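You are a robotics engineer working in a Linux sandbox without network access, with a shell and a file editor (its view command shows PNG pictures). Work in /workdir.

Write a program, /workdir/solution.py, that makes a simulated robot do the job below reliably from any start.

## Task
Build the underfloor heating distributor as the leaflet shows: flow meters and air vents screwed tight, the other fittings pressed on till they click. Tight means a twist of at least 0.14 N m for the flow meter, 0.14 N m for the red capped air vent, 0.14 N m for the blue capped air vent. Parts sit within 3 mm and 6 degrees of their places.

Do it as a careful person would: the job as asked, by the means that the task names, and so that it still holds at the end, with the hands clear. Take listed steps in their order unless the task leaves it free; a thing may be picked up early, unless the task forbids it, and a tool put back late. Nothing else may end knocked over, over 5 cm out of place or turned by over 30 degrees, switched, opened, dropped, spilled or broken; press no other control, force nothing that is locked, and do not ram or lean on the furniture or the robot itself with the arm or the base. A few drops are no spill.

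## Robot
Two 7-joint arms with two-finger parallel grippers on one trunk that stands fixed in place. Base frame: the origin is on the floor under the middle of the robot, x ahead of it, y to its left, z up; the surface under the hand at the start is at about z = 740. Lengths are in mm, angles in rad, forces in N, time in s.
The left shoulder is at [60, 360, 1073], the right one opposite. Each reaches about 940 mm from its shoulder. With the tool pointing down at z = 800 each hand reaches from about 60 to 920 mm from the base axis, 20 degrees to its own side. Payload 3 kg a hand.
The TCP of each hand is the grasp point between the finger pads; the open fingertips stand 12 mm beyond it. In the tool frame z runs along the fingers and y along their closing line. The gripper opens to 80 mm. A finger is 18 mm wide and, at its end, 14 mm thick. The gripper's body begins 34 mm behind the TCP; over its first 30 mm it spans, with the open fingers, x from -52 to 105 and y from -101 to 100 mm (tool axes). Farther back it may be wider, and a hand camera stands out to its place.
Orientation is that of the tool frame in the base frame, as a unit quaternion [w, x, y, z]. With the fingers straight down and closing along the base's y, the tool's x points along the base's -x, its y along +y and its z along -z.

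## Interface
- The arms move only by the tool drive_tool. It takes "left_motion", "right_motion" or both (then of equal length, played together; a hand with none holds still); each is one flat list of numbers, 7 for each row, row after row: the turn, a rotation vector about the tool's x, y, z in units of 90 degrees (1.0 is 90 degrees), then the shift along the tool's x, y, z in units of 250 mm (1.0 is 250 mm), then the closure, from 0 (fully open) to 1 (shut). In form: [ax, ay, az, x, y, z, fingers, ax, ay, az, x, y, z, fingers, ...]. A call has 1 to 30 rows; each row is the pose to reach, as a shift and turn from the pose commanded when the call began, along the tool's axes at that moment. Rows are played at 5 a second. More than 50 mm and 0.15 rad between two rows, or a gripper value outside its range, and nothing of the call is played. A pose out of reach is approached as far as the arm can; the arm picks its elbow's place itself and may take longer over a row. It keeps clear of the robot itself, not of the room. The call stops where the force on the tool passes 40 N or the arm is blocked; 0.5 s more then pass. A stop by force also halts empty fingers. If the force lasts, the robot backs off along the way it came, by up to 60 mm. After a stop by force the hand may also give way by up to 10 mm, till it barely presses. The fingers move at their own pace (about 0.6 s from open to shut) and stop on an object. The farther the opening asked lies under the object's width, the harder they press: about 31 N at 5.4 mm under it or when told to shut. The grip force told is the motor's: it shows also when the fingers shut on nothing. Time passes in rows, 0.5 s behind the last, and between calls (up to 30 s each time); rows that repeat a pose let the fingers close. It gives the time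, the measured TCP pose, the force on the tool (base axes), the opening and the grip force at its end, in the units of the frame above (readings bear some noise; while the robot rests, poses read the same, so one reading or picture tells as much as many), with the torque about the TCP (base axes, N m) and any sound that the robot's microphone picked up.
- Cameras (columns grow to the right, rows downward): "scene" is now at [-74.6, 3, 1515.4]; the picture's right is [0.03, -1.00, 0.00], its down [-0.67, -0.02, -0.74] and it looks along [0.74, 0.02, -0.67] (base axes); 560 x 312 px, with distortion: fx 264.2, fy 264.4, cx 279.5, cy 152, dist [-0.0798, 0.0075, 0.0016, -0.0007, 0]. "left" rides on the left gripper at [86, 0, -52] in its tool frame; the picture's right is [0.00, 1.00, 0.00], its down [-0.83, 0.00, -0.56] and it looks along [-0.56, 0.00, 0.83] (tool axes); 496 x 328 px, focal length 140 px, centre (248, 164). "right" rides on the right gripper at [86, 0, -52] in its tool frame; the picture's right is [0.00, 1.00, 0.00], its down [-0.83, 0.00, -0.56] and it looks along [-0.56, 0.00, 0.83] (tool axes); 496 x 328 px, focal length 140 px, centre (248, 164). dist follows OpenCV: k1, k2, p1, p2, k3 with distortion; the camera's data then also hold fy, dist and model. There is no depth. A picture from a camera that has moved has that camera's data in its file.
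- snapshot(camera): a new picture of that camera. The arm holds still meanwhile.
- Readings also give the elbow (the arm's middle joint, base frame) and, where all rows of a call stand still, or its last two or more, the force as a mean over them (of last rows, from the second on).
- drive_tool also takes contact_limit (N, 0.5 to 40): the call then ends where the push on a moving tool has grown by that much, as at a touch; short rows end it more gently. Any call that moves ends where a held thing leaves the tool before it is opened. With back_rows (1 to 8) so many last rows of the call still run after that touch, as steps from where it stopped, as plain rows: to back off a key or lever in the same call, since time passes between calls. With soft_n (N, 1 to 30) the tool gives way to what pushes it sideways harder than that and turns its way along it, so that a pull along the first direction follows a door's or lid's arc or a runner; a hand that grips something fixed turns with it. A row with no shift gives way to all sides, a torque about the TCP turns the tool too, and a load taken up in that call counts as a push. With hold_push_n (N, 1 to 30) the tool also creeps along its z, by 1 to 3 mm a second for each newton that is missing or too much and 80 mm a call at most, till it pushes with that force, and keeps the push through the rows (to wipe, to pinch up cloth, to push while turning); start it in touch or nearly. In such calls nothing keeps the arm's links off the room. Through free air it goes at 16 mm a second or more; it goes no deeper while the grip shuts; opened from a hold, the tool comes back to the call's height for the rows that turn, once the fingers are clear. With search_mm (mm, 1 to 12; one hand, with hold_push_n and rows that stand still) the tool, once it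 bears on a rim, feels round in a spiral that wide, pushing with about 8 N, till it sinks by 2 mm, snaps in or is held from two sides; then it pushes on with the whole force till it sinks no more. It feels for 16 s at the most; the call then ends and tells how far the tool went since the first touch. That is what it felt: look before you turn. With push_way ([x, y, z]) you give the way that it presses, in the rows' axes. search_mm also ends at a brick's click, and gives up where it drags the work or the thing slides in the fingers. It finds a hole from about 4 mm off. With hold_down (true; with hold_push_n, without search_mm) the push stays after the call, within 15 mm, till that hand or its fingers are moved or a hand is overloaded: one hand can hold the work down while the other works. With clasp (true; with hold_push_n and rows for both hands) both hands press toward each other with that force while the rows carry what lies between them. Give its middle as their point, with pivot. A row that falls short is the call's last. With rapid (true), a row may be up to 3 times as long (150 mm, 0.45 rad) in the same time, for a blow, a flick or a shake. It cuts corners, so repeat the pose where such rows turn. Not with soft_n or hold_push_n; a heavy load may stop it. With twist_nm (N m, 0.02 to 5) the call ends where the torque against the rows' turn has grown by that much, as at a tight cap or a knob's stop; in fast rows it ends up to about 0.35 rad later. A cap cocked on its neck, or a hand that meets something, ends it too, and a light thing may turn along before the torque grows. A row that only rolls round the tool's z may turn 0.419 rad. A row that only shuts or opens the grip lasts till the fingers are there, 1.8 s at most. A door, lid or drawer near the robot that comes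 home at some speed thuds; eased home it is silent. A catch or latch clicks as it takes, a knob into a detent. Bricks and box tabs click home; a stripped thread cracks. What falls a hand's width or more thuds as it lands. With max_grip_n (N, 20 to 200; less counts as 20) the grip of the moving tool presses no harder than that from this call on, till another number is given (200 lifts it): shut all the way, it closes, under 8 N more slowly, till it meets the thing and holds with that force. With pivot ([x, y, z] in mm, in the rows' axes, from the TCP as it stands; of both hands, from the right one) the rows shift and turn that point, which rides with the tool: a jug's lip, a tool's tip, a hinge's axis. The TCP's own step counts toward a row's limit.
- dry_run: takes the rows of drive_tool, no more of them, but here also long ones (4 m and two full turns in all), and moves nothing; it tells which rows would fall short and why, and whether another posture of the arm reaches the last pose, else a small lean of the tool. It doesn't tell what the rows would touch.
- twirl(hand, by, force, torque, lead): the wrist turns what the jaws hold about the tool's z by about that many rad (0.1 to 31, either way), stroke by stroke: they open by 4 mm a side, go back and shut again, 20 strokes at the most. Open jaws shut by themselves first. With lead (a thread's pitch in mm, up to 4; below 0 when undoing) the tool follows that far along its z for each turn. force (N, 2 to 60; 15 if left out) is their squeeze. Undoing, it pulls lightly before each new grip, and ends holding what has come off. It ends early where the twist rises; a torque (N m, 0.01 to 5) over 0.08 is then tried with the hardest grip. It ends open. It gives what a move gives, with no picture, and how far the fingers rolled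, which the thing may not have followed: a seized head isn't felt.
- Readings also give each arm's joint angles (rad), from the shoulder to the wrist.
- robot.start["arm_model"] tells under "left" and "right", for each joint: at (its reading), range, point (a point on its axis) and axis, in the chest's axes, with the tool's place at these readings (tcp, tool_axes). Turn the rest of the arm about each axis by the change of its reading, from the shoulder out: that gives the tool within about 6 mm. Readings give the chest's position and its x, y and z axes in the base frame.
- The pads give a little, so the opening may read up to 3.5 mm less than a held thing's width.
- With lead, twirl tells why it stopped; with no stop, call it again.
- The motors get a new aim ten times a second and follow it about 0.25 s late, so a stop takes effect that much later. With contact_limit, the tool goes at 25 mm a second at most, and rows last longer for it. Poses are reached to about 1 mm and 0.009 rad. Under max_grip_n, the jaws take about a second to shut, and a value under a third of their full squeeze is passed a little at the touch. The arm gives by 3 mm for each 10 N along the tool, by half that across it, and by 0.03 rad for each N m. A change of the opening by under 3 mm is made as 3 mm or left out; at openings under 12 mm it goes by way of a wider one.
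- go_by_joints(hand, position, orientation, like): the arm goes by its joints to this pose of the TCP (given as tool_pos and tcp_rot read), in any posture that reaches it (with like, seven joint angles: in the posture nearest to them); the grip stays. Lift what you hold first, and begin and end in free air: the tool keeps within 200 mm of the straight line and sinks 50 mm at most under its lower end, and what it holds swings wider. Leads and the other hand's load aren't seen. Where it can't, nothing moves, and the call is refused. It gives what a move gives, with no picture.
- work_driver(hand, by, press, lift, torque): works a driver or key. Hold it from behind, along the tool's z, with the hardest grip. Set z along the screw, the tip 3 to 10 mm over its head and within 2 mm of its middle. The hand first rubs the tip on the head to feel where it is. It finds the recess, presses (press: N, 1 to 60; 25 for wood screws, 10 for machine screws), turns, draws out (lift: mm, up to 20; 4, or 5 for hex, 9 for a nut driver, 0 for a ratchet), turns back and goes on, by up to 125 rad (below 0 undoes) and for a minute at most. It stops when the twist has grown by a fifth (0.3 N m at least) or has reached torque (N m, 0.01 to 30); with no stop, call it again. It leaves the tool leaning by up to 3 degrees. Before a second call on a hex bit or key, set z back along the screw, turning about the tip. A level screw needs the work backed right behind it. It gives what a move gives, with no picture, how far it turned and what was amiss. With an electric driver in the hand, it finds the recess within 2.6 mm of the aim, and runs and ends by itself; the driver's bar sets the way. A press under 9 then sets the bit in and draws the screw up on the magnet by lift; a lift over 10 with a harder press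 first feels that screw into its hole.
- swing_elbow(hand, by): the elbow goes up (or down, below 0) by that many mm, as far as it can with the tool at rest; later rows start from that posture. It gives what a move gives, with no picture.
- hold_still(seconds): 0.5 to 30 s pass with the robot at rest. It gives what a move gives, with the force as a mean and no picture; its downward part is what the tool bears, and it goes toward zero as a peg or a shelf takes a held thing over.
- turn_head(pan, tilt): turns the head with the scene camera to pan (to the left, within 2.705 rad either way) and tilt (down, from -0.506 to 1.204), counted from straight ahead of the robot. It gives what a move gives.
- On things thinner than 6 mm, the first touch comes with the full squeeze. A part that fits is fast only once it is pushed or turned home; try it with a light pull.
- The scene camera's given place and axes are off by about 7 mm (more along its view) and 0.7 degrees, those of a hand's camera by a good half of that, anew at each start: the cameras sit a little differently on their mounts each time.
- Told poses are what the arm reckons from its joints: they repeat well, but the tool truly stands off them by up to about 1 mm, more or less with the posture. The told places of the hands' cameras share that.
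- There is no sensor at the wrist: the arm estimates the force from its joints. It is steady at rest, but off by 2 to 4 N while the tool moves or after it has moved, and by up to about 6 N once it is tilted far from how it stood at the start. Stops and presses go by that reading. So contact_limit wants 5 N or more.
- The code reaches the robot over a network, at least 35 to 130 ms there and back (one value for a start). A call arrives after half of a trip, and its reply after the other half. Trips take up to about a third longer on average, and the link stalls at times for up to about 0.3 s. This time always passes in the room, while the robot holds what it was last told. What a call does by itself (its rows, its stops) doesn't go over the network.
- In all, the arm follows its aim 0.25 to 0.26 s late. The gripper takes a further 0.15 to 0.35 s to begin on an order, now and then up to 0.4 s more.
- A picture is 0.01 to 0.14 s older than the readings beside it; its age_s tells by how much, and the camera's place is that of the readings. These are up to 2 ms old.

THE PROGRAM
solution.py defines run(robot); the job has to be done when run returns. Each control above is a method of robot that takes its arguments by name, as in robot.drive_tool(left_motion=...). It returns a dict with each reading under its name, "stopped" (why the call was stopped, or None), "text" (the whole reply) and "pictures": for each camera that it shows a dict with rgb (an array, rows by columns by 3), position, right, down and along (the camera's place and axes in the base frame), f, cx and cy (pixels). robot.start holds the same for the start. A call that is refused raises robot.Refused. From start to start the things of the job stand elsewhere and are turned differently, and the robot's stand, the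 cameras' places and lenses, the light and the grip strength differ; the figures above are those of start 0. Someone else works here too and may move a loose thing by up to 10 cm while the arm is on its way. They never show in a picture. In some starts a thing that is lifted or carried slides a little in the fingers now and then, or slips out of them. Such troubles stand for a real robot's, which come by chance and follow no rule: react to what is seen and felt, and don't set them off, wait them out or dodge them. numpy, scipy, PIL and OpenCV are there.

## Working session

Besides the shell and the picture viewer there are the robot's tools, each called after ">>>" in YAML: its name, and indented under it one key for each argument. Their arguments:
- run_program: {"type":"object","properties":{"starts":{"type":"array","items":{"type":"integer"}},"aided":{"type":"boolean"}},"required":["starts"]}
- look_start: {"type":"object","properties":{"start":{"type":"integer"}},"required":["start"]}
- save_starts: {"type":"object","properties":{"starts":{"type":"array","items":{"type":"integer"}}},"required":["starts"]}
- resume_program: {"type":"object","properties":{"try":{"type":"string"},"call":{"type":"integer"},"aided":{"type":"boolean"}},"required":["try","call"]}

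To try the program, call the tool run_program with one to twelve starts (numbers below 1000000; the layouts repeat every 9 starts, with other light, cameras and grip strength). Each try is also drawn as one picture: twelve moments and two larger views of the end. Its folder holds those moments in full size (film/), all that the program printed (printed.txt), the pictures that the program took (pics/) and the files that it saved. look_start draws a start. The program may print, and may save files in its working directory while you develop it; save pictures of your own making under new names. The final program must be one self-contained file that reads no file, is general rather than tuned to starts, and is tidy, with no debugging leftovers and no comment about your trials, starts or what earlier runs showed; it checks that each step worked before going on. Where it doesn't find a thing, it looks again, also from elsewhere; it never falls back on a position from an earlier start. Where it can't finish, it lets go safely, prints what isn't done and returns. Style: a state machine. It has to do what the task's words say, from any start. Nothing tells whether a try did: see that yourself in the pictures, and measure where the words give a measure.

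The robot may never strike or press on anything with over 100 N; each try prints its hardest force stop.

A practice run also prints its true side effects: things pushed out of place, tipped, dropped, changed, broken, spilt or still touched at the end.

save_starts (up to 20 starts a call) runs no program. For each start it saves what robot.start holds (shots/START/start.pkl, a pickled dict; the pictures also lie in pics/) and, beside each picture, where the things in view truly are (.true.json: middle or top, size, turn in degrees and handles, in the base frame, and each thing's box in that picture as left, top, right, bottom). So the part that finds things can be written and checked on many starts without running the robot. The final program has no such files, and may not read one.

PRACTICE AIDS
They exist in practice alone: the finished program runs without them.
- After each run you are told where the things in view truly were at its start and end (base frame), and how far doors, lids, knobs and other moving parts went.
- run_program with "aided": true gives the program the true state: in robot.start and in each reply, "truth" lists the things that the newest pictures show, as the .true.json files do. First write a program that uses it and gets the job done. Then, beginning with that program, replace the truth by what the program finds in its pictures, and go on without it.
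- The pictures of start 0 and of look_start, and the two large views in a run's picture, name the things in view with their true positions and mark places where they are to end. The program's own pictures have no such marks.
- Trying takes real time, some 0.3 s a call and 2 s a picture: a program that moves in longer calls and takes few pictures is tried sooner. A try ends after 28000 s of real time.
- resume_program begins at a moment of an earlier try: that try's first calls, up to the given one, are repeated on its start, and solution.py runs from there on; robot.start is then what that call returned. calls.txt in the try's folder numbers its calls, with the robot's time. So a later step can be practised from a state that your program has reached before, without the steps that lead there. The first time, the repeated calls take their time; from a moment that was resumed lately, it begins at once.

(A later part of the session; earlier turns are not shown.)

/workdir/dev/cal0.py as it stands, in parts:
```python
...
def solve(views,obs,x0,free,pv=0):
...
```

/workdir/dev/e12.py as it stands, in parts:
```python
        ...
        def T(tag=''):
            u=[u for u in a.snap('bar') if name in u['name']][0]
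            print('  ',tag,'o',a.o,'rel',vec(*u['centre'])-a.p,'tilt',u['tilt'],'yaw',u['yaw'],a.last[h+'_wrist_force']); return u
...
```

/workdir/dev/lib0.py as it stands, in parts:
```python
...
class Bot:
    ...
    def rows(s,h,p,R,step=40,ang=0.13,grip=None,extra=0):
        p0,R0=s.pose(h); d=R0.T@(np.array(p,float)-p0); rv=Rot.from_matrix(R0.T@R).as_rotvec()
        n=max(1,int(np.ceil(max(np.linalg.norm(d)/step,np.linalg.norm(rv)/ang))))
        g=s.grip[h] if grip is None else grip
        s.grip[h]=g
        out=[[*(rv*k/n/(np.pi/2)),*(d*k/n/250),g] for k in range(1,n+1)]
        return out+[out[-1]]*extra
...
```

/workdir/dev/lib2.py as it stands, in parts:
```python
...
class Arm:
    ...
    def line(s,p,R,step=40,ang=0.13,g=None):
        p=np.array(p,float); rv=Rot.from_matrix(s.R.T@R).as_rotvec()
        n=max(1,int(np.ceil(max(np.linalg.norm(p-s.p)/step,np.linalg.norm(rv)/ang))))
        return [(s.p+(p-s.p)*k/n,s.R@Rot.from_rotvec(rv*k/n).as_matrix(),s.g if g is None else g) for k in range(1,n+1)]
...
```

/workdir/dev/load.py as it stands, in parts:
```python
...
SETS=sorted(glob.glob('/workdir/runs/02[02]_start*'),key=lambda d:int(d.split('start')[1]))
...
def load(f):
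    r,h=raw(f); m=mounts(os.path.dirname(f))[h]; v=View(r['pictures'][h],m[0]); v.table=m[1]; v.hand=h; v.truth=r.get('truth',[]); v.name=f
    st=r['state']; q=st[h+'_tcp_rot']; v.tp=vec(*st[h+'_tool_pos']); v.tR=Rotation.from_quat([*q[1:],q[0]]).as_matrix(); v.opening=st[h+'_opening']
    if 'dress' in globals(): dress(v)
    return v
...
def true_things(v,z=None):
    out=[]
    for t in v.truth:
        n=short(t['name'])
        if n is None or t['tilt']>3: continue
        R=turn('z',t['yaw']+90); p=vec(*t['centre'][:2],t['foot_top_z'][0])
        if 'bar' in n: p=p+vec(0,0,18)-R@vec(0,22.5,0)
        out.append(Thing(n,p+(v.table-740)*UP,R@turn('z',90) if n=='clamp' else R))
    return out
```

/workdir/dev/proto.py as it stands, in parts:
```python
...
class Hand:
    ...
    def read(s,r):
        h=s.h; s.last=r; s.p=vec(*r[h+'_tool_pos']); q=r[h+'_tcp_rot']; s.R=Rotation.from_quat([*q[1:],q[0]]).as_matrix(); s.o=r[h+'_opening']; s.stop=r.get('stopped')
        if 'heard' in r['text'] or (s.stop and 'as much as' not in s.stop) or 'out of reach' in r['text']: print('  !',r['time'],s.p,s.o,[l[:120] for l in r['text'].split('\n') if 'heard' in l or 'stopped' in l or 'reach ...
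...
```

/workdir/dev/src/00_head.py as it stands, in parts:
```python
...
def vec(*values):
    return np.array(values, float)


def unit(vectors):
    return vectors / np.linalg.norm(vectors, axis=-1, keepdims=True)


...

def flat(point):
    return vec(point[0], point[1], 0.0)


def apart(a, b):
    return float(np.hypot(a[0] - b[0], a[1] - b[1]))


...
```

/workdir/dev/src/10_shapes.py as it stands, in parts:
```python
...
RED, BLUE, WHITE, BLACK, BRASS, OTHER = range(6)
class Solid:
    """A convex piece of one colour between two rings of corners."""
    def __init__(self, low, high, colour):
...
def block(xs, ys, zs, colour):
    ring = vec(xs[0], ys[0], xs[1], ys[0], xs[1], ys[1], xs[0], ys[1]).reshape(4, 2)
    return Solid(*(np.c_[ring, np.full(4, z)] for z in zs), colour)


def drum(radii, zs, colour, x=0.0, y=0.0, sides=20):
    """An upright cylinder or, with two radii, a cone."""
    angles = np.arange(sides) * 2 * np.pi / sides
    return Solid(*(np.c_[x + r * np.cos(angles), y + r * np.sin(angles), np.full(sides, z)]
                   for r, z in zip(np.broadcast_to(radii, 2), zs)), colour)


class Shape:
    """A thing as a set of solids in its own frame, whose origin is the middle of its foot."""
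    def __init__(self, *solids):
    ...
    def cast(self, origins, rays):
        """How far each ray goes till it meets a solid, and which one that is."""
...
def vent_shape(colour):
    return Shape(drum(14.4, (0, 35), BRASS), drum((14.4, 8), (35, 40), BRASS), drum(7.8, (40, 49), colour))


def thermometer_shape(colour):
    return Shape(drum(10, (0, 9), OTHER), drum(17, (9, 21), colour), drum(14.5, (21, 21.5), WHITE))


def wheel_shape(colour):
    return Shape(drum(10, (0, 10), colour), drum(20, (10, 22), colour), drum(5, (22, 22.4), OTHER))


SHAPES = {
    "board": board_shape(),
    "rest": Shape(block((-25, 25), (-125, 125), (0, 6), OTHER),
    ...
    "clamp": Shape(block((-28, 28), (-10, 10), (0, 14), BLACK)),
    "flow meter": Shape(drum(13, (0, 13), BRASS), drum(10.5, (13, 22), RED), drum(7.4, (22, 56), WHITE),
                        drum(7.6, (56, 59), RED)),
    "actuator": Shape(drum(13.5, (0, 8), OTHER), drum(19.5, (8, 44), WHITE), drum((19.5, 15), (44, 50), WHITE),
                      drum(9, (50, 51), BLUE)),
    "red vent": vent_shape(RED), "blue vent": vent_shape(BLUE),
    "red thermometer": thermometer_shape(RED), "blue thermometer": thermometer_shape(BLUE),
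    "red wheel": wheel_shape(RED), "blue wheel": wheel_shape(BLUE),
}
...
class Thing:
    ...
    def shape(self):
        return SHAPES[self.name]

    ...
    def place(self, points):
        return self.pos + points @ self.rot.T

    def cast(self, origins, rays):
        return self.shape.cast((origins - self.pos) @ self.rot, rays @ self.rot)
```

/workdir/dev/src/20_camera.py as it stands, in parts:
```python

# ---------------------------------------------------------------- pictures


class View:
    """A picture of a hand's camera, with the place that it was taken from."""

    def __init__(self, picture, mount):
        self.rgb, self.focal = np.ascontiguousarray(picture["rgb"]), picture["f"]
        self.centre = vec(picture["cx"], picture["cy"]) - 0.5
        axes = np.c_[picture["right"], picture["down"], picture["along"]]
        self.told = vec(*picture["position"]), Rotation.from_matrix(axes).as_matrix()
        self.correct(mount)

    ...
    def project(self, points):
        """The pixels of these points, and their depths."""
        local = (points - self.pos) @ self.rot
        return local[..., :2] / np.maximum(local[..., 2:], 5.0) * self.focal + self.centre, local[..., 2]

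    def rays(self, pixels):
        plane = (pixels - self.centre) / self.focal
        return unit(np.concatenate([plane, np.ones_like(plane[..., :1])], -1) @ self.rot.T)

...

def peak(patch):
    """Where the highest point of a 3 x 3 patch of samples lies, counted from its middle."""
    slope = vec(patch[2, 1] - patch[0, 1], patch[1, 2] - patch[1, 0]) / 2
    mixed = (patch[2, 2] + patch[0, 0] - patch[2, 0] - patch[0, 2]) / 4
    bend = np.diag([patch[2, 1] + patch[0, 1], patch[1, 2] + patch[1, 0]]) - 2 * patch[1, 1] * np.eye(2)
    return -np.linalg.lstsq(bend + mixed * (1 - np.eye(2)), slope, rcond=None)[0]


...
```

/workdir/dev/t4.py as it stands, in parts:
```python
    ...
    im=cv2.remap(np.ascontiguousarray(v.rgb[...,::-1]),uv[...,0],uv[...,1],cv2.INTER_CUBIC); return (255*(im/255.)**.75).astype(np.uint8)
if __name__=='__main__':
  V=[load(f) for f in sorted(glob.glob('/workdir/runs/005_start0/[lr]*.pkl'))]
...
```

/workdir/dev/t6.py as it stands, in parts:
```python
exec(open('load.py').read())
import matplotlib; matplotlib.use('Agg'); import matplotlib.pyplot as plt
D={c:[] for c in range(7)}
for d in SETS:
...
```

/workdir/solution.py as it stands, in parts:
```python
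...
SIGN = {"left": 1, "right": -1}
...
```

```bash
cd /workdir/dev && python - <<'EOF'
s=open('t6.py').read()
s=s.replace("import matplotlib; matplotlib.use('Agg'); import matplotlib.pyplot as plt\n","")
s=s[:s.index("fig,ax")]+'''
im=np.full((800,1600,3),255,np.uint8)
for k in np.arange(-2,2.1,.5):
    for o in (0,800): cv2.line(im,(o+int(400+200*k),0),(o+int(400+200*k),800),(220,220,220)); cv2.putText(im,'%.1f'%k,(o+int(390+200*k),795),0,.4,(0,0,0))
    cv2.line(im,(0,int(400-200*k)),(1600,int(400-200*k)),(220,220,220)); cv2.putText(im,'%.1f'%k,(0,int(400-200*k)),0,.4,(0,0,0))
for c,col in ((6,(0,160,0)),(0,(0,0,255)),(1,(255,0,0)),(2,(255,200,0)),(3,(0,0,0)),(4,(0,180,255))):
    x=np.vstack(D[c]); x=x[np.random.permutation(len(x))[:5000]]
    for u,v,l in x: cv2.circle(im,(int(400+200*u),int(400-200*v)),1,col); cv2.circle(im,(int(1200+200*(u-v)),int(400-200*l)),1,col)
cv2.imwrite('/workdir/v/a.png',im)
'''
open('t6.py','w').write(s)
EOF
python t6.py
```

```text
_start1 l [-0.01  0.03  1.64  0.1  -0.17  1.11] [0.02 0.02 0.21 0.01 0.02 0.19]
_start1 r [-0.01  0.03  1.71  0.12 -0.2   1.25] [0.02 0.02 0.3  0.01 0.01 0.14]
_start2 l [ 0.04 -0.01  1.69  0.15 -0.22  1.09] [0.02 0.02 0.23 0.01 0.02 0.09]
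_start2 r [ 0.04 -0.03  1.88  0.17 -0.24  1.3 ] [0.02 0.03 0.42 0.01 0.03 0.18]
_start3 l [ 0.05 -0.03  1.87  0.15 -0.23  1.24] [0.03 0.02 0.22 0.01 0.01 0.1 ]
_start3 r [ 0.    0.01  1.85  0.13 -0.2   1.14] [0.03 0.02 0.39 0.02 0.01 0.15]
_start4 l [ 0.04 -0.05  1.72  0.15 -0.24  1.21] [0.02 0.02 0.28 0.01 0.02 0.08]
_start4 r [ 0.03 -0.02  1.63  0.16 -0.23  1.21] [0.02 0.03 0.39 0.02 0.01 0.13]
_start5 l [ 0.08 -0.06  1.59  0.2  -0.26  1.06] [0.02 0.01 0.21 0.02 0.03 0.14]
_start5 r [ 0.05 -0.03  1.6   0.17 -0.25  1.11] [0.03 0.03 0.36 0.02 0.02 0.14]
_start6 l [ 0.08 -0.04  1.53  0.18 -0.23  1.09] [0.02 0.04 0.26 0.01 0.02 0.1 ]
_start6 r [ 0.03 -0.01  1.53  0.16 -0.23  1.18] [0.03 0.03 0.43 0.01 0.02 0.15]
_start7 l [ 0.09 -0.03  2.    0.19 -0.22  1.33] [0.03 0.04 0.31 0.01 0.02 0.13]
_start7 r [ 0.    0.01  1.75  0.13 -0.2   1.25] [0.02 0.03 0.39 0.01 0.02 0.14]
_start8 l [ 0.03 -0.02  1.74  0.14 -0.22  1.16] [0.04 0.02 0.26 0.01 0.02 0.1 ]
_start8 r [ 0.01  0.01  1.72  0.14 -0.22  1.17] [0.02 0.02 0.33 0.02 0.01 0.13]
_start9 l [ 0.13 -0.17  1.68  0.23 -0.34  1.08] [0.04 0.03 0.29 0.02 0.03 0.39]
_start9 r [ 0.05 -0.08  1.58  0.17 -0.29  1.1 ] [0.04 0.04 0.35 0.04 0.04 0.35]
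start10 l [ 0.14 -0.11  1.75  0.24 -0.29  0.95] [0.04 0.03 0.25 0.04 0.04 0.46]
start10 r [ 0.12 -0.08  1.64  0.24 -0.3   1.12] [0.04 0.04 0.26 0.03 0.04 0.35]
```

View /workdir/v/a.png

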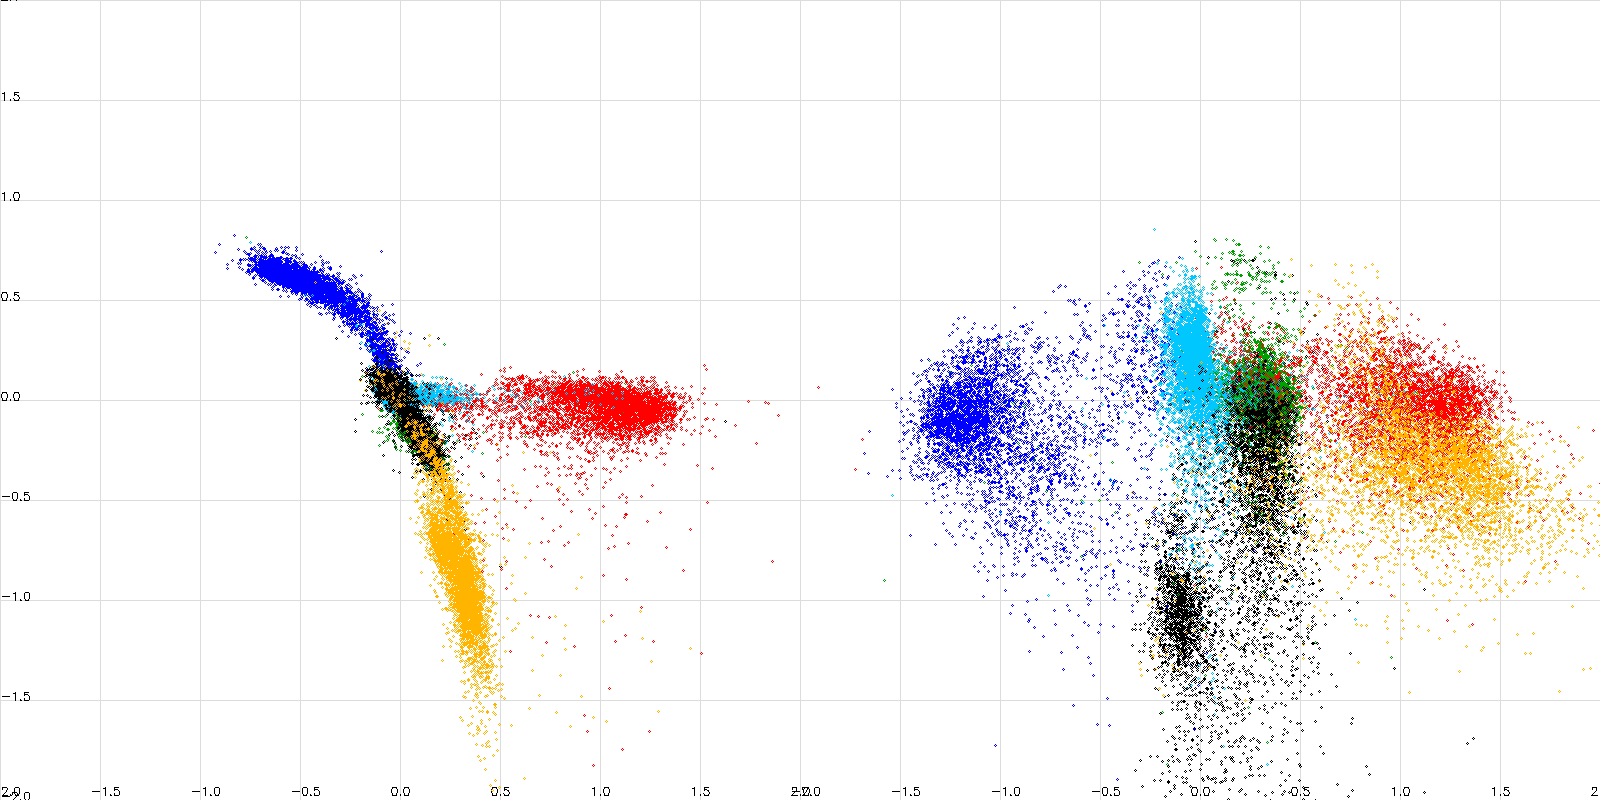

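```bash
cd /workdir/dev && sed -i "s/,R@turn('z',90) if n=='clamp' else R))/,R))/" load.py && python - <<'EOF'
s=open('src/00_head.py').read()
s=s.replace("def flat(point)","def ramp(values, zero, one):\n    return np.clip((values - zero) / (one - zero), 0, 1)\n\n\ndef flat(point)")
open('src/00_head.py','w').write(s)
s=open('src/10_shapes.py').read()
s=s.replace('''SHAPES = {
''','''def finger_shape():
    """A finger in the tool's axes, from the middle of the grip at its pad."""
    def ring(ys, z):
        return vec(-10, ys[0], z, 10, ys[0], z, 10, ys[1], z, -10, ys[1], z).reshape(4, 3)
    return Shape(block((-9.5, 9.5), (0, 14.5), (-7, 12.5), OTHER), Solid(ring((2, 16), -7), ring((12, 30), -36), OTHER))


SHAPES = {
    "finger": finger_shape(),
''')
open('src/10_shapes.py','w').write(s)
s=open('src/20_camera.py').read()
s=s.replace('''    def __init__(self, picture, mount):
''','''    def __init__(self, picture, mount, fingers=()):
        self.fingers = list(fingers)
''')
s=s.replace('''

def peak(patch)''','''
    def within(self, pixels, border=2):
        """Whether pixels lie in the picture, off the gripper's body that fills its last rows."""
        return ((pixels > border) & (pixels < vec(self.rgb.shape[1] - 1, GRIPPER_ROW) - border)).all(-1)

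    @cached_property
    def colours(self):
        """How much each pixel looks red, blue, white, black and brass. The gripper serves as white."""
        rgb = np.log(self.rgb + np.float32(4))
        chroma = rgb - np.median(rgb[GRIPPER_ROW + 20:, 100:-100:4], (0, 1))
        u, v = chroma[..., 0] - chroma[..., 1], chroma[..., 2] - chroma[..., 1]
        light = rgb.max(2) - np.median(rgb[:180:3, ::3].max(2))
        return np.array([ramp(u, 0.35, 0.65) * ramp(v, -0.7, -0.4), ramp(v - u, 0.35, 0.75),
                         ramp(abs(u - v), 0.26, 0.1) * ramp(light, -0.7, -0.35),
                         ramp(light, -0.45, -0.85) * ramp(abs(u - v), 0.7, 0.4),
                         ramp(v, -0.35, -0.6) * ramp(u, 0.75, 0.5), 0 * u], np.float32)

    def cover(self, things, grow=0):
        """Which pixels these things and the hand's own fingers fill."""
        mask = np.zeros(self.rgb.shape[:2], np.uint8)
        mask[GRIPPER_ROW:] = 1
        for thing in [*things, *self.fingers]:
            for solid in thing.shape.solids:
                pixels, depths = self.project(thing.place(solid.corners))
                if depths.max() > 5:
                    cv2.fillConvexPoly(mask, cv2.convexHull(np.int32(pixels * 8)), 1, shift=3)
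        return cv2.dilate(mask, np.ones((2 * grow + 1,) * 2)) > 0


def peak(patch)''')
s=s.replace("# ---------------------------------------------------------------- pictures\n","# ---------------------------------------------------------------- pictures\n\nGRIPPER_ROW = 282\n")
open('src/20_camera.py','w').write(s)
EOF
cat > src/30_fit.py <<'EOF'


# ---------------------------------------------------------------- finding things in pictures

SLIDE, LIFT, SPIN, TIP = [0, 1], [2], [5], [3, 4]       # ways in which a thing may be off
FREE = SLIDE + LIFT + TIP + SPIN


def outline(thing, view, others, near=None):
    """Points on a thing's visible colour edges: places, pixels, outward ways, colours within and without."""
    eye = (view.pos - thing.pos) @ thing.rot
    pieces = []
    for k, solid in enumerate(thing.shape.solids):
        front = solid.normals @ eye > solid.levels
        edges = solid.edges[front[solid.edges[:, 2]] != front[solid.edges[:, 3]]]
        a, b = solid.corners[edges[:, 0]], solid.corners[edges[:, 1]]
        counts = np.ceil(np.linalg.norm(b - a, axis=1) / 3).astype(int)
        edge = np.repeat(np.arange(len(a)), counts)
        share = (np.arange(len(edge)) - (np.cumsum(counts) - counts)[edge] + 0.5) / counts[edge]
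        points = a[edge] + share[:, None] * (b - a)[edge]
        pieces.append(np.c_[points, points + 0.05 * unit(b - a)[edge],
                            points + 0.01 * (points - solid.corners.mean(0)), np.full(len(edge), k)])
    pieces = np.vstack(pieces)
    points, owner = thing.place(pieces[:, :3]), pieces[:, 9].astype(int)
    pixels, depths = view.project(points)
    keep = (depths > 15) & view.within(pixels, 4)
    if near is not None:
        keep &= np.linalg.norm(points - near[0], axis=1) < near[1]
    pieces, points, owner, pixels = pieces[keep], points[keep], owner[keep], pixels[keep]
    along, away = (view.project(thing.place(pieces[:, k:k + 3]))[0] - pixels for k in (3, 6))
    ways = unit(along[:, ::-1] * [1, -1] + 1e-12)
    ways *= np.sign(np.sum(ways * away, 1))[:, None]
    distance = np.linalg.norm(points - view.pos, axis=1)
    (inner_depth, inner), (outer_depth, outer) = (thing.cast(view.pos, view.rays(pixels + s * ways)) for s in (-1, 1))
    keep = (inner == owner) & np.isfinite(inner_depth) & (outer_depth > distance - 4)
    inner = thing.shape.colours[inner]
    outer = np.where(np.isfinite(outer_depth), thing.shape.colours[outer], OTHER)
    keep &= inner != outer
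    if others or view.fingers:
        hidden = view.cover([t for t in others if stands_before(t, thing, view)], 1)
        keep &= ~hidden[tuple(np.int32(pixels.round()).T[::-1])]
    return points[keep], pixels[keep], ways[keep], inner[keep], outer[keep]


def stands_before(other, thing, view):
    """Whether a small thing is nearer to the camera than this thing, and so may hide some of it."""
    if other is thing or other.shape.radius > 60:
        return False
    distances = [np.linalg.norm(t.place(t.shape.middle) - view.pos) for t in (other, thing)]
    return thing.shape.radius > 60 or distances[0] < distances[1]


def edge_offsets(view, pixels, ways, inner, outer, reach):
    """How far along their ways the picture's edges lie from these pixels; NaN where there is none."""
    steps = np.arange(-reach - 2, reach + 2.1, 0.5)
    u, v = np.float32(pixels[:, None] + steps[None, :, None] * ways[:, None]).transpose(2, 0, 1)
    rgb = cv2.remap(view.rgb, u, v, cv2.INTER_CUBIC, borderMode=cv2.BORDER_REPLICATE).astype(np.float32)
    looks = np.array([cv2.remap(colour, u, v, cv2.INTER_LINEAR) for colour in view.colours])
    index = np.arange(len(pixels))
    sides = looks[inner, index] - looks[outer, index]
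    contrast = ramp(sides[:, :-6] - sides[:, 6:], 0.1, 0.5)
    response = np.linalg.norm(rgb[:, 4:-2] - rgb[:, 2:-4], axis=2) * contrast
    best = response[:, 1:-1].argmax(1) + 1
    before, top, after = (response[index, best + k] for k in (-1, 0, 1))
    offsets = steps[best + 3] + 0.25 * (after - before) / np.maximum(2 * top - before - after, 1e-3)
    return np.where((top > 6) & (top >= before) & (top >= after), offsets, np.nan)


def moved(thing, step, about):
    """The thing after a shift (mm) and a turn (degrees) about a point."""
    rot = Rotation.from_rotvec(step[3:], degrees=True).as_matrix()
    return Thing(thing.name, about + rot @ (thing.pos - about) + step[:3], rot @ thing.rot)


def settle(thing, views, ways_off, others=(), near=None, reaches=(4, 2.5, 1.5)):
    """Moves a thing till its outline lies on the pictures' edges.

    Gives it, with the share of its outline that was found and the number of such points."""
    others = [t for t in others if t is not thing]
    about = thing.place(thing.shape.middle) if near is None else near[0]
    basis = np.eye(6)[ways_off] if np.ndim(ways_off) == 1 else np.array(ways_off)
    for reach in reaches:
        slopes, offsets = [np.zeros((0, len(basis)))], [np.zeros(0)]
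        for view in views:
            points, pixels, ways, inner, outer = outline(thing, view, others, near)
            if len(points):
                shifts = basis[:, None, :3] + np.cross(np.radians(basis[:, None, 3:]), points - about)
                slopes.append(np.sum((view.project(points + 0.1 * shifts)[0] - pixels) * ways, 2).T * 10)
                offsets.append(edge_offsets(view, pixels, ways, inner, outer, reach))
        slopes, offsets = np.vstack(slopes), np.concatenate(offsets)
        found = np.isfinite(offsets)
        slopes, misses, step = slopes[found], offsets[found], np.zeros(len(basis))
        for scale in (reach, reach / 2, 0.7, 0.5, 0.5):
            weights = 1 / (1 + ((misses - slopes @ step) / scale) ** 2)
            step = np.linalg.solve(slopes.T * weights @ slopes + 0.3 * np.eye(len(basis)), slopes.T * weights @ misses)
        thing = moved(thing, step @ basis, about)
    count = int(np.sum(abs(misses - slopes @ step) < 1))
    return thing, count / max(len(offsets), 1), count
EOF
cat >> load.py <<'EOF'
def dress(v):
    v.fingers=[Thing('finger',v.tp+s*v.opening/2*v.tR[:,1],v.tR@np.diag([s,s,1.])) for s in (1,-1)]
def draw(v,things,box=None,s=4,others=(),size=None):
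    im=np.ascontiguousarray(v.rgb[...,::-1]); im=(255*(im/255.)**.8).astype(np.uint8)
    if box is None:
        c=np.vstack([v.project(t.place(t.shape.corners))[0] for t in things]); box=np.r_[np.maximum(c.min(0)-8,0),np.minimum(c.max(0)+8,[495,327])].astype(int)
    x0,y0,x1,y1=box
    if size: s=size/max(x1-x0,y1-y0,1)
    M=np.float32([[-s,0,s*x1],[0,-s,s*y1]]); out=cv2.warpAffine(im,M,(size,size) if size else (int(s*(x1-x0)),int(s*(y1-y0))),flags=cv2.INTER_CUBIC)
    for t in things:
        P,px,w,i,o=outline(t,v,others)
        if not len(P): continue
        d=edge_offsets(v,px,w,i,o,2.5)
        for p,n,e in zip(px,w,d):
            cv2.circle(out,tuple(np.int32(M@np.r_[p,1])),1,(0,255,0) if np.isfinite(e) else (255,0,255),-1)
            if np.isfinite(e): cv2.line(out,tuple(np.int32(M@np.r_[p,1])),tuple(np.int32(M@np.r_[p+e*n,1])),(0,255,255))
    return out
def montage(ims,cols,fn='/workdir/v/a.png'):
    H=max(i.shape[0] for i in ims);W=max(i.shape[1] for i in ims); o=np.zeros((-(-len(ims)//cols)*H,cols*W,3),np.uint8)
    for k,i in enumerate(ims): o[k//cols*H:k//cols*H+i.shape[0],k%cols*W:k%cols*W+i.shape[1]]=i
    cv2.imwrite(fn,o)
EOF
cat > t7.py <<'EOF'
exec(open('load.py').read())
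ims=[]; seen=set()
for tag in ('hover','down'):
  for f in sorted(glob.glob(SETS[6]+'/*_%s.pkl'%tag)):
    v=load(f); T=true_things(v); t=min(T,key=lambda t:apart(t.pos,v.tp)); k=(t.name.split()[-1],tag)
    if k in seen or apart(t.pos,v.tp)>5: continue
    seen.add(k); t0=time.time(); u,q,n=settle(t,[v],SLIDE+(SPIN if t.name=='clamp' else []),T); print(k,u.pos-t.pos,round(q,2),n,round(time.time()-t0,3))
    im=draw(v,[u],size=380,others=T); ims.append(im)
m=v.cover([]); im=v.rgb[...,::-1].copy(); im[m^(cv2.erode(np.uint8(m),np.ones((3,3)))>0)]=(0,255,0); ims.append(np.ascontiguousarray(im[::-1,::-1][:200,60:440]))
montage(ims,5)
EOF
python t7.py
```

```text
('clamp', 'hover') [-1.03  0.1   0.  ] 1.0 62 0.017
('meter', 'hover') [-0.29  0.89  0.  ] 0.72 87 0.019
('actuator', 'hover') [-1.73 -0.38  0.  ] 0.8 85 0.017
('vent', 'hover') [-0.59  0.11  0.  ] 0.56 46 0.016
('thermometer', 'hover') [-0.57 -0.42  0.  ] 0.83 75 0.013
('clamp', 'down') [-0.63 -0.06  0.  ] 0.69 43 0.012
('meter', 'down') [-0.1   0.85  0.  ] 0.79 96 0.014
('actuator', 'down') [-1.36 -0.21  0.  ] 0.55 57 0.014
('vent', 'down') [ 2.67 -0.71  0.  ] 0.49 40 0.013
('thermometer', 'down') [ 0.67 -1.56  0.  ] 0.9 76 0.013
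```

View /workdir/v/a.png

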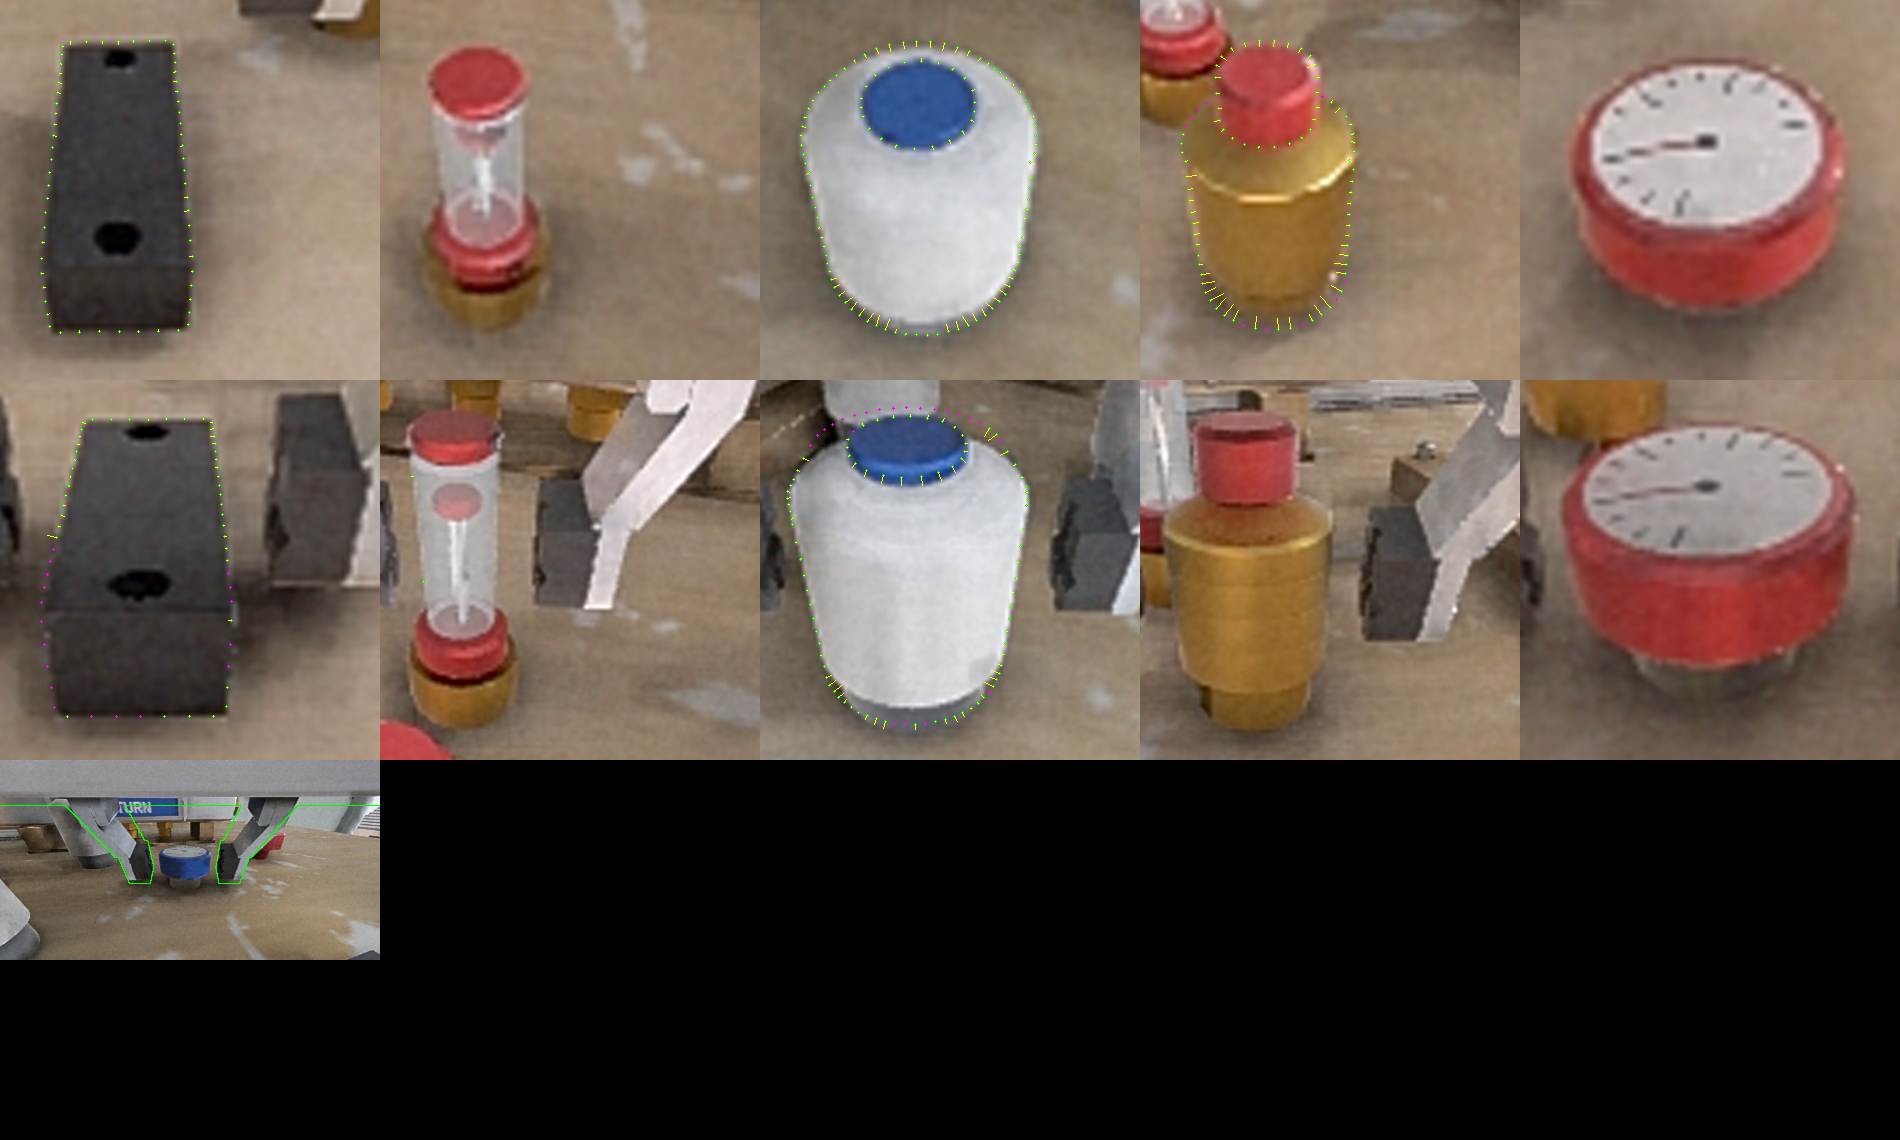

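```bash
cd /workdir/dev && python - <<'EOF'
s=open('src/20_camera.py').read()
s=s.replace("ramp(light, -0.45, -0.85) * ramp(abs(u - v), 0.7, 0.4),","ramp(light + 1.2 * (u - v), -0.35, -0.95) * ramp(v - u, 0.6, 0.3) * ramp(light, -0.3, -0.6),")
open('src/20_camera.py','w').write(s)
EOF
cat > dims.py <<'EOF'
exec(open('load.py').read())
def poly_dist(hull,q):
    a=hull; b=np.roll(hull,-1,0); n=unit((b-a)[:,::-1]*[1,-1]+1e-12); n*=np.sign(np.sum(n*(a-a.mean(0)),1))[:,None]
    return (q@n.T-np.sum(n*a,1)).max(1)
def fit_dims(build,x0,inst,ways,rounds=4,prior=.7):
    """inst: list of [thing, views, others]; build(x,name)->solids"""
    x=np.array(x0,float)
    for it in range(rounds):
        for n in {i[0].name for i in inst}: SHAPES[n]=Shape(*build(x,n))
        H=np.eye(len(x))*prior; g=prior*(np.array(x0)-x); allr=[]; S={}
        for n in {i[0].name for i in inst}: S[n]=[build(x+.05*e,n) for e in np.vstack([0*x,np.eye(len(x))])]
        for I in inst:
            t,vs,oth=I; t,q,cnt=settle(t,vs,ways,oth,reaches=(3,1.5)); I[0]=t; J=[];R=[]
            for v in vs:
                P,px,w,i,o=outline(t,v,oth)
                if len(P)<5: continue
                d=edge_offsets(v,px,w,i,o,2.5 if it<2 else 1.5); ok=np.isfinite(d); own=t.cast(v.pos,v.rays(px-w))[1]
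                basis=np.eye(6)[ways]; sh=basis[:,None,:3]+np.cross(np.radians(basis[:,None,3:]),P-t.pos); Jp=np.sum((v.project(P+.1*sh)[0]-px)*w,2).T*10
                for k in np.unique(own[ok]):
                    m=ok&(own==k); c0=S[t.name][0][k].corners; c,z=v.project(t.place(c0))
                    if z.min()<6: continue
                    idx=cv2.convexHull(np.float32(c),returnPoints=False)[:,0]; r0=poly_dist(c[idx],px[m])
                    Jd=np.array([(r0-poly_dist(v.project(t.place(s[k].corners[idx]))[0],px[m]))/.05 if not np.array_equal(s[k].corners,c0) else 0*r0 for s in S[t.name][1:]]).T
                    J.append(np.c_[Jd,Jp[m]]); R.append(d[m])
            if not J: continue
            J=np.vstack(J);R=np.concatenate(R); W=1/(1+(R/(1.5 if it<2 else .6))**2); A=J.T*W@J; b=J.T*W@R; n=len(x); K=A[:n,n:]@np.linalg.inv(A[n:,n:]+.1*np.eye(len(ways)))
            H+=A[:n,:n]-K@A[n:,:n]; g+=b[:n]-K@b[n:]; allr.append(R)
        x+=np.linalg.solve(H,g)
    print(inst[0][0].name,len(inst),x.round(1).tolist(),'res %.2f'%np.median(abs(np.concatenate(allr))),'sd',np.sqrt(np.diag(np.linalg.inv(H))).round(1).tolist()); return x
col=lambda n:RED if 'red' in n else BLUE
if __name__=='__main__':
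  inst={}
  for d in SETS[:5]+SETS[6:]:
    V=[load(f) for f in sorted(glob.glob(d+'/*.pkl')) if f.split('_')[-1][:-4] in ('survey','hover','down')]
    for h in SIGN:
        things=[]
        for v in V:
            if v.hand!=h: continue
            T=true_things(v); v.T=T
            for t in T:
                if 'bar' in t.name or t.pos[2]>745 or np.linalg.norm(t.pos-v.pos)>210: continue
                u=next((u for u in things if u[0].name==t.name and apart(u[0].pos,t.pos)<.5),None)
                if u is None: u=[t,[],[o for o in T if o is not t]]; things.append(u)
                u[1].append(v)
        for u in things:
            if len(u[1])>=3: inst.setdefault(u[0].name.split()[-1],[]).append(u)
    if d==SETS[0] or 1:
      for h,n in (('left','blue wheel'),('right','red wheel')):
        vs=[v for v in V if v.hand==h and 'survey' in v.name]; g=np.mgrid[540:880:3,-500:560:3].reshape(2,-1).T; g=g[(g[:,1]*SIGN[h]>100)]; sc=np.zeros(len(g))
        for v in vs:
            for a in range(0,360,45):
                px,z=v.project(np.c_[g+14*vec(np.cos(np.radians(a)),np.sin(np.radians(a))),np.full(len(g),762)]); ok=v.within(px)&(z>20); sc[ok]+=v.colours[col(n)][tuple(np.int32(px[ok]).T[::-1])]-.5
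        p=vec(*g[sc.argmax()],vs[0].table); inst.setdefault('wheel',[]).append([Thing(n,p,np.eye(3)),[v for v in vs if np.linalg.norm(v.pos-p)<260],vs[0].T])
  B={'meter':(lambda x,n:[drum(x[0],(0,x[1]),BRASS),drum(x[2],(x[1],x[3]),RED),drum(x[4],(x[3],x[5]),WHITE),drum(x[6],(x[5],x[7]),RED)],[13,13,10.5,20,7.4,56,7.6,59]),
   'vent':(lambda x,n:[drum(x[0],(0,x[1]),BRASS),drum(x[2],(x[1],x[3]),BRASS),drum((x[2],x[4]),(x[3],x[5]),BRASS),drum(x[6],(x[5],x[7]),col(n))],[11.5,12,14.4,35,8,40,7.4,49]),
   'thermometer':(lambda x,n:[drum(10,(0,x[0]),OTHER),drum(x[1],(x[0],x[2]),col(n)),drum(x[3],(x[2],x[4]),WHITE)],[9,17,21,14.5,21.5]),
   'actuator':(lambda x,n:[drum(16,(0,x[0]),OTHER),drum(x[1],(x[0],x[2]),WHITE),drum((x[1],x[3]),(x[2],x[4]),WHITE),drum(x[5],(x[4],x[6]),BLUE)],[10,19.5,43,12,48,9,51]),
   'wheel':(lambda x,n:[drum(x[0],(0,x[1]),col(n)),drum(x[2],(x[1],x[3]),col(n)),drum(x[4],(x[3],x[5]),OTHER)],[10,10,20,22,5,22.4]),
   'clamp':(lambda x,n:[block((-x[0],x[0]),(-x[1],x[1]),(0,x[2]),BLACK)],[28,10,14])}
  for k,(b,x0) in B.items(): fit_dims(b,x0,inst[k][:16],SLIDE+(SPIN if k=='clamp' else []))
EOF
time python dims.py
```

```text
flow meter 16 [12.6, 13.3, 10.3, 21.5, 7.3, 56.3, 7.1, 58.8] res 0.48 sd [0.0, 0.0, 0.0, 0.1, 0.0, 0.0, 0.0, 0.0]
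red vent 16 [11.5, 10.6, 14.2, 34.9, 4.2, 39.9, 7.7, 48.4] res 0.46 sd [0.0, 0.1, 0.0, 0.1, 0.5, 0.0, 0.0, 0.0]
red thermometer 16 [10.6, 16.6, 22.1, 14.1, 22.6] res 0.35 sd [0.0, 0.0, 0.0, 0.0, 0.0]
actuator 16 [12.0, 19.7, 43.6, 12.2, 48.4, 9.2, 50.7] res 0.26 sd [0.0, 0.0, 0.0, 0.2, 0.0, 0.0, 0.0]
red wheel 16 [10.0, 10.1, 20.0, 21.4, 4.9, 23.6] res 0.35 sd [1.2, 0.3, 0.1, 0.2, 0.1, 0.3]
clamp 16 [27.8, 9.8, 13.7] res 0.25 sd [0.0, 0.0, 0.0]
real	0m16.305s
user	0m15.181s
sys	0m1.181s
```

```bash
cd /workdir/dev && python - <<'EOF'
s=open('src/10_shapes.py').read()
s=s.replace("Shape(drum(14.4, (0, 35), BRASS), drum((14.4, 8), (35, 40), BRASS), drum(7.8, (40, 49), colour))","Shape(drum(11.5, (0, 10.6), BRASS), drum(14.2, (10.6, 35), BRASS), drum((14.2, 6), (35, 40), BRASS),\n                 drum(7.7, (40, 48.5), colour))")
s=s.replace("Shape(drum(10, (0, 9), OTHER), drum(17, (9, 21), colour), drum(14.5, (21, 21.5), WHITE))","Shape(drum(10, (0, 10.5), OTHER), drum(16.6, (10.5, 22), colour), drum(14.1, (22, 22.4), WHITE))")
s=s.replace("drum(20, (10, 22), colour), drum(5, (22, 22.4), OTHER))","drum(20, (10, 21.6), colour), drum(4.9, (21.6, 23.2), OTHER))")
s=s.replace("""Shape(drum(13, (0, 13), BRASS), drum(10.5, (13, 22), RED), drum(7.4, (22, 56), WHITE),
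                        drum(7.6, (56, 59), RED))""","""Shape(drum(12.7, (0, 13), BRASS), drum(10.3, (13, 21.5), RED), drum(7.3, (21.5, 56.3), WHITE),
                        drum(7.2, (56.3, 58.9), RED))""")
s=s.replace("""Shape(drum(13.5, (0, 8), OTHER), drum(19.5, (8, 44), WHITE), drum((19.5, 15), (44, 50), WHITE),
                      drum(9, (50, 51), BLUE))""","""Shape(drum(16, (0, 12), OTHER), drum(19.6, (12, 43.6), WHITE),
                      drum((19.6, 12.2), (43.6, 48.4), WHITE), drum(9.2, (48.4, 50.8), BLUE))""")
open('src/10_shapes.py','w').write(s)
EOF
for r in 013 014 015 016 018 019 023; do cp ../runs/005_start0/mounts.pk ../runs/${r}_start0/; done
cat > t8.py <<'EOF'
exec(open('load.py').read())
L=lambda n:load('/workdir/runs/%s.pkl'%n)
B=Thing('board',vec(758,-24.6,740),np.eye(3)); ims=[]
vs=[L('005_start0/'+n) for n in ('r09','r13','r08','r14')]
B,q,n=settle(B,vs,SLIDE+SPIN); print(B.pos,B.yaw,q,n)
ims=[draw(v,[B],box=(90,20,410,230),s=3) for v in vs]
montage(ims,2)
EOF
python t8.py
```

```text
[758.14 -24.84 740.  ] 0.046193461539165426 0.8057455540355677 1178
```

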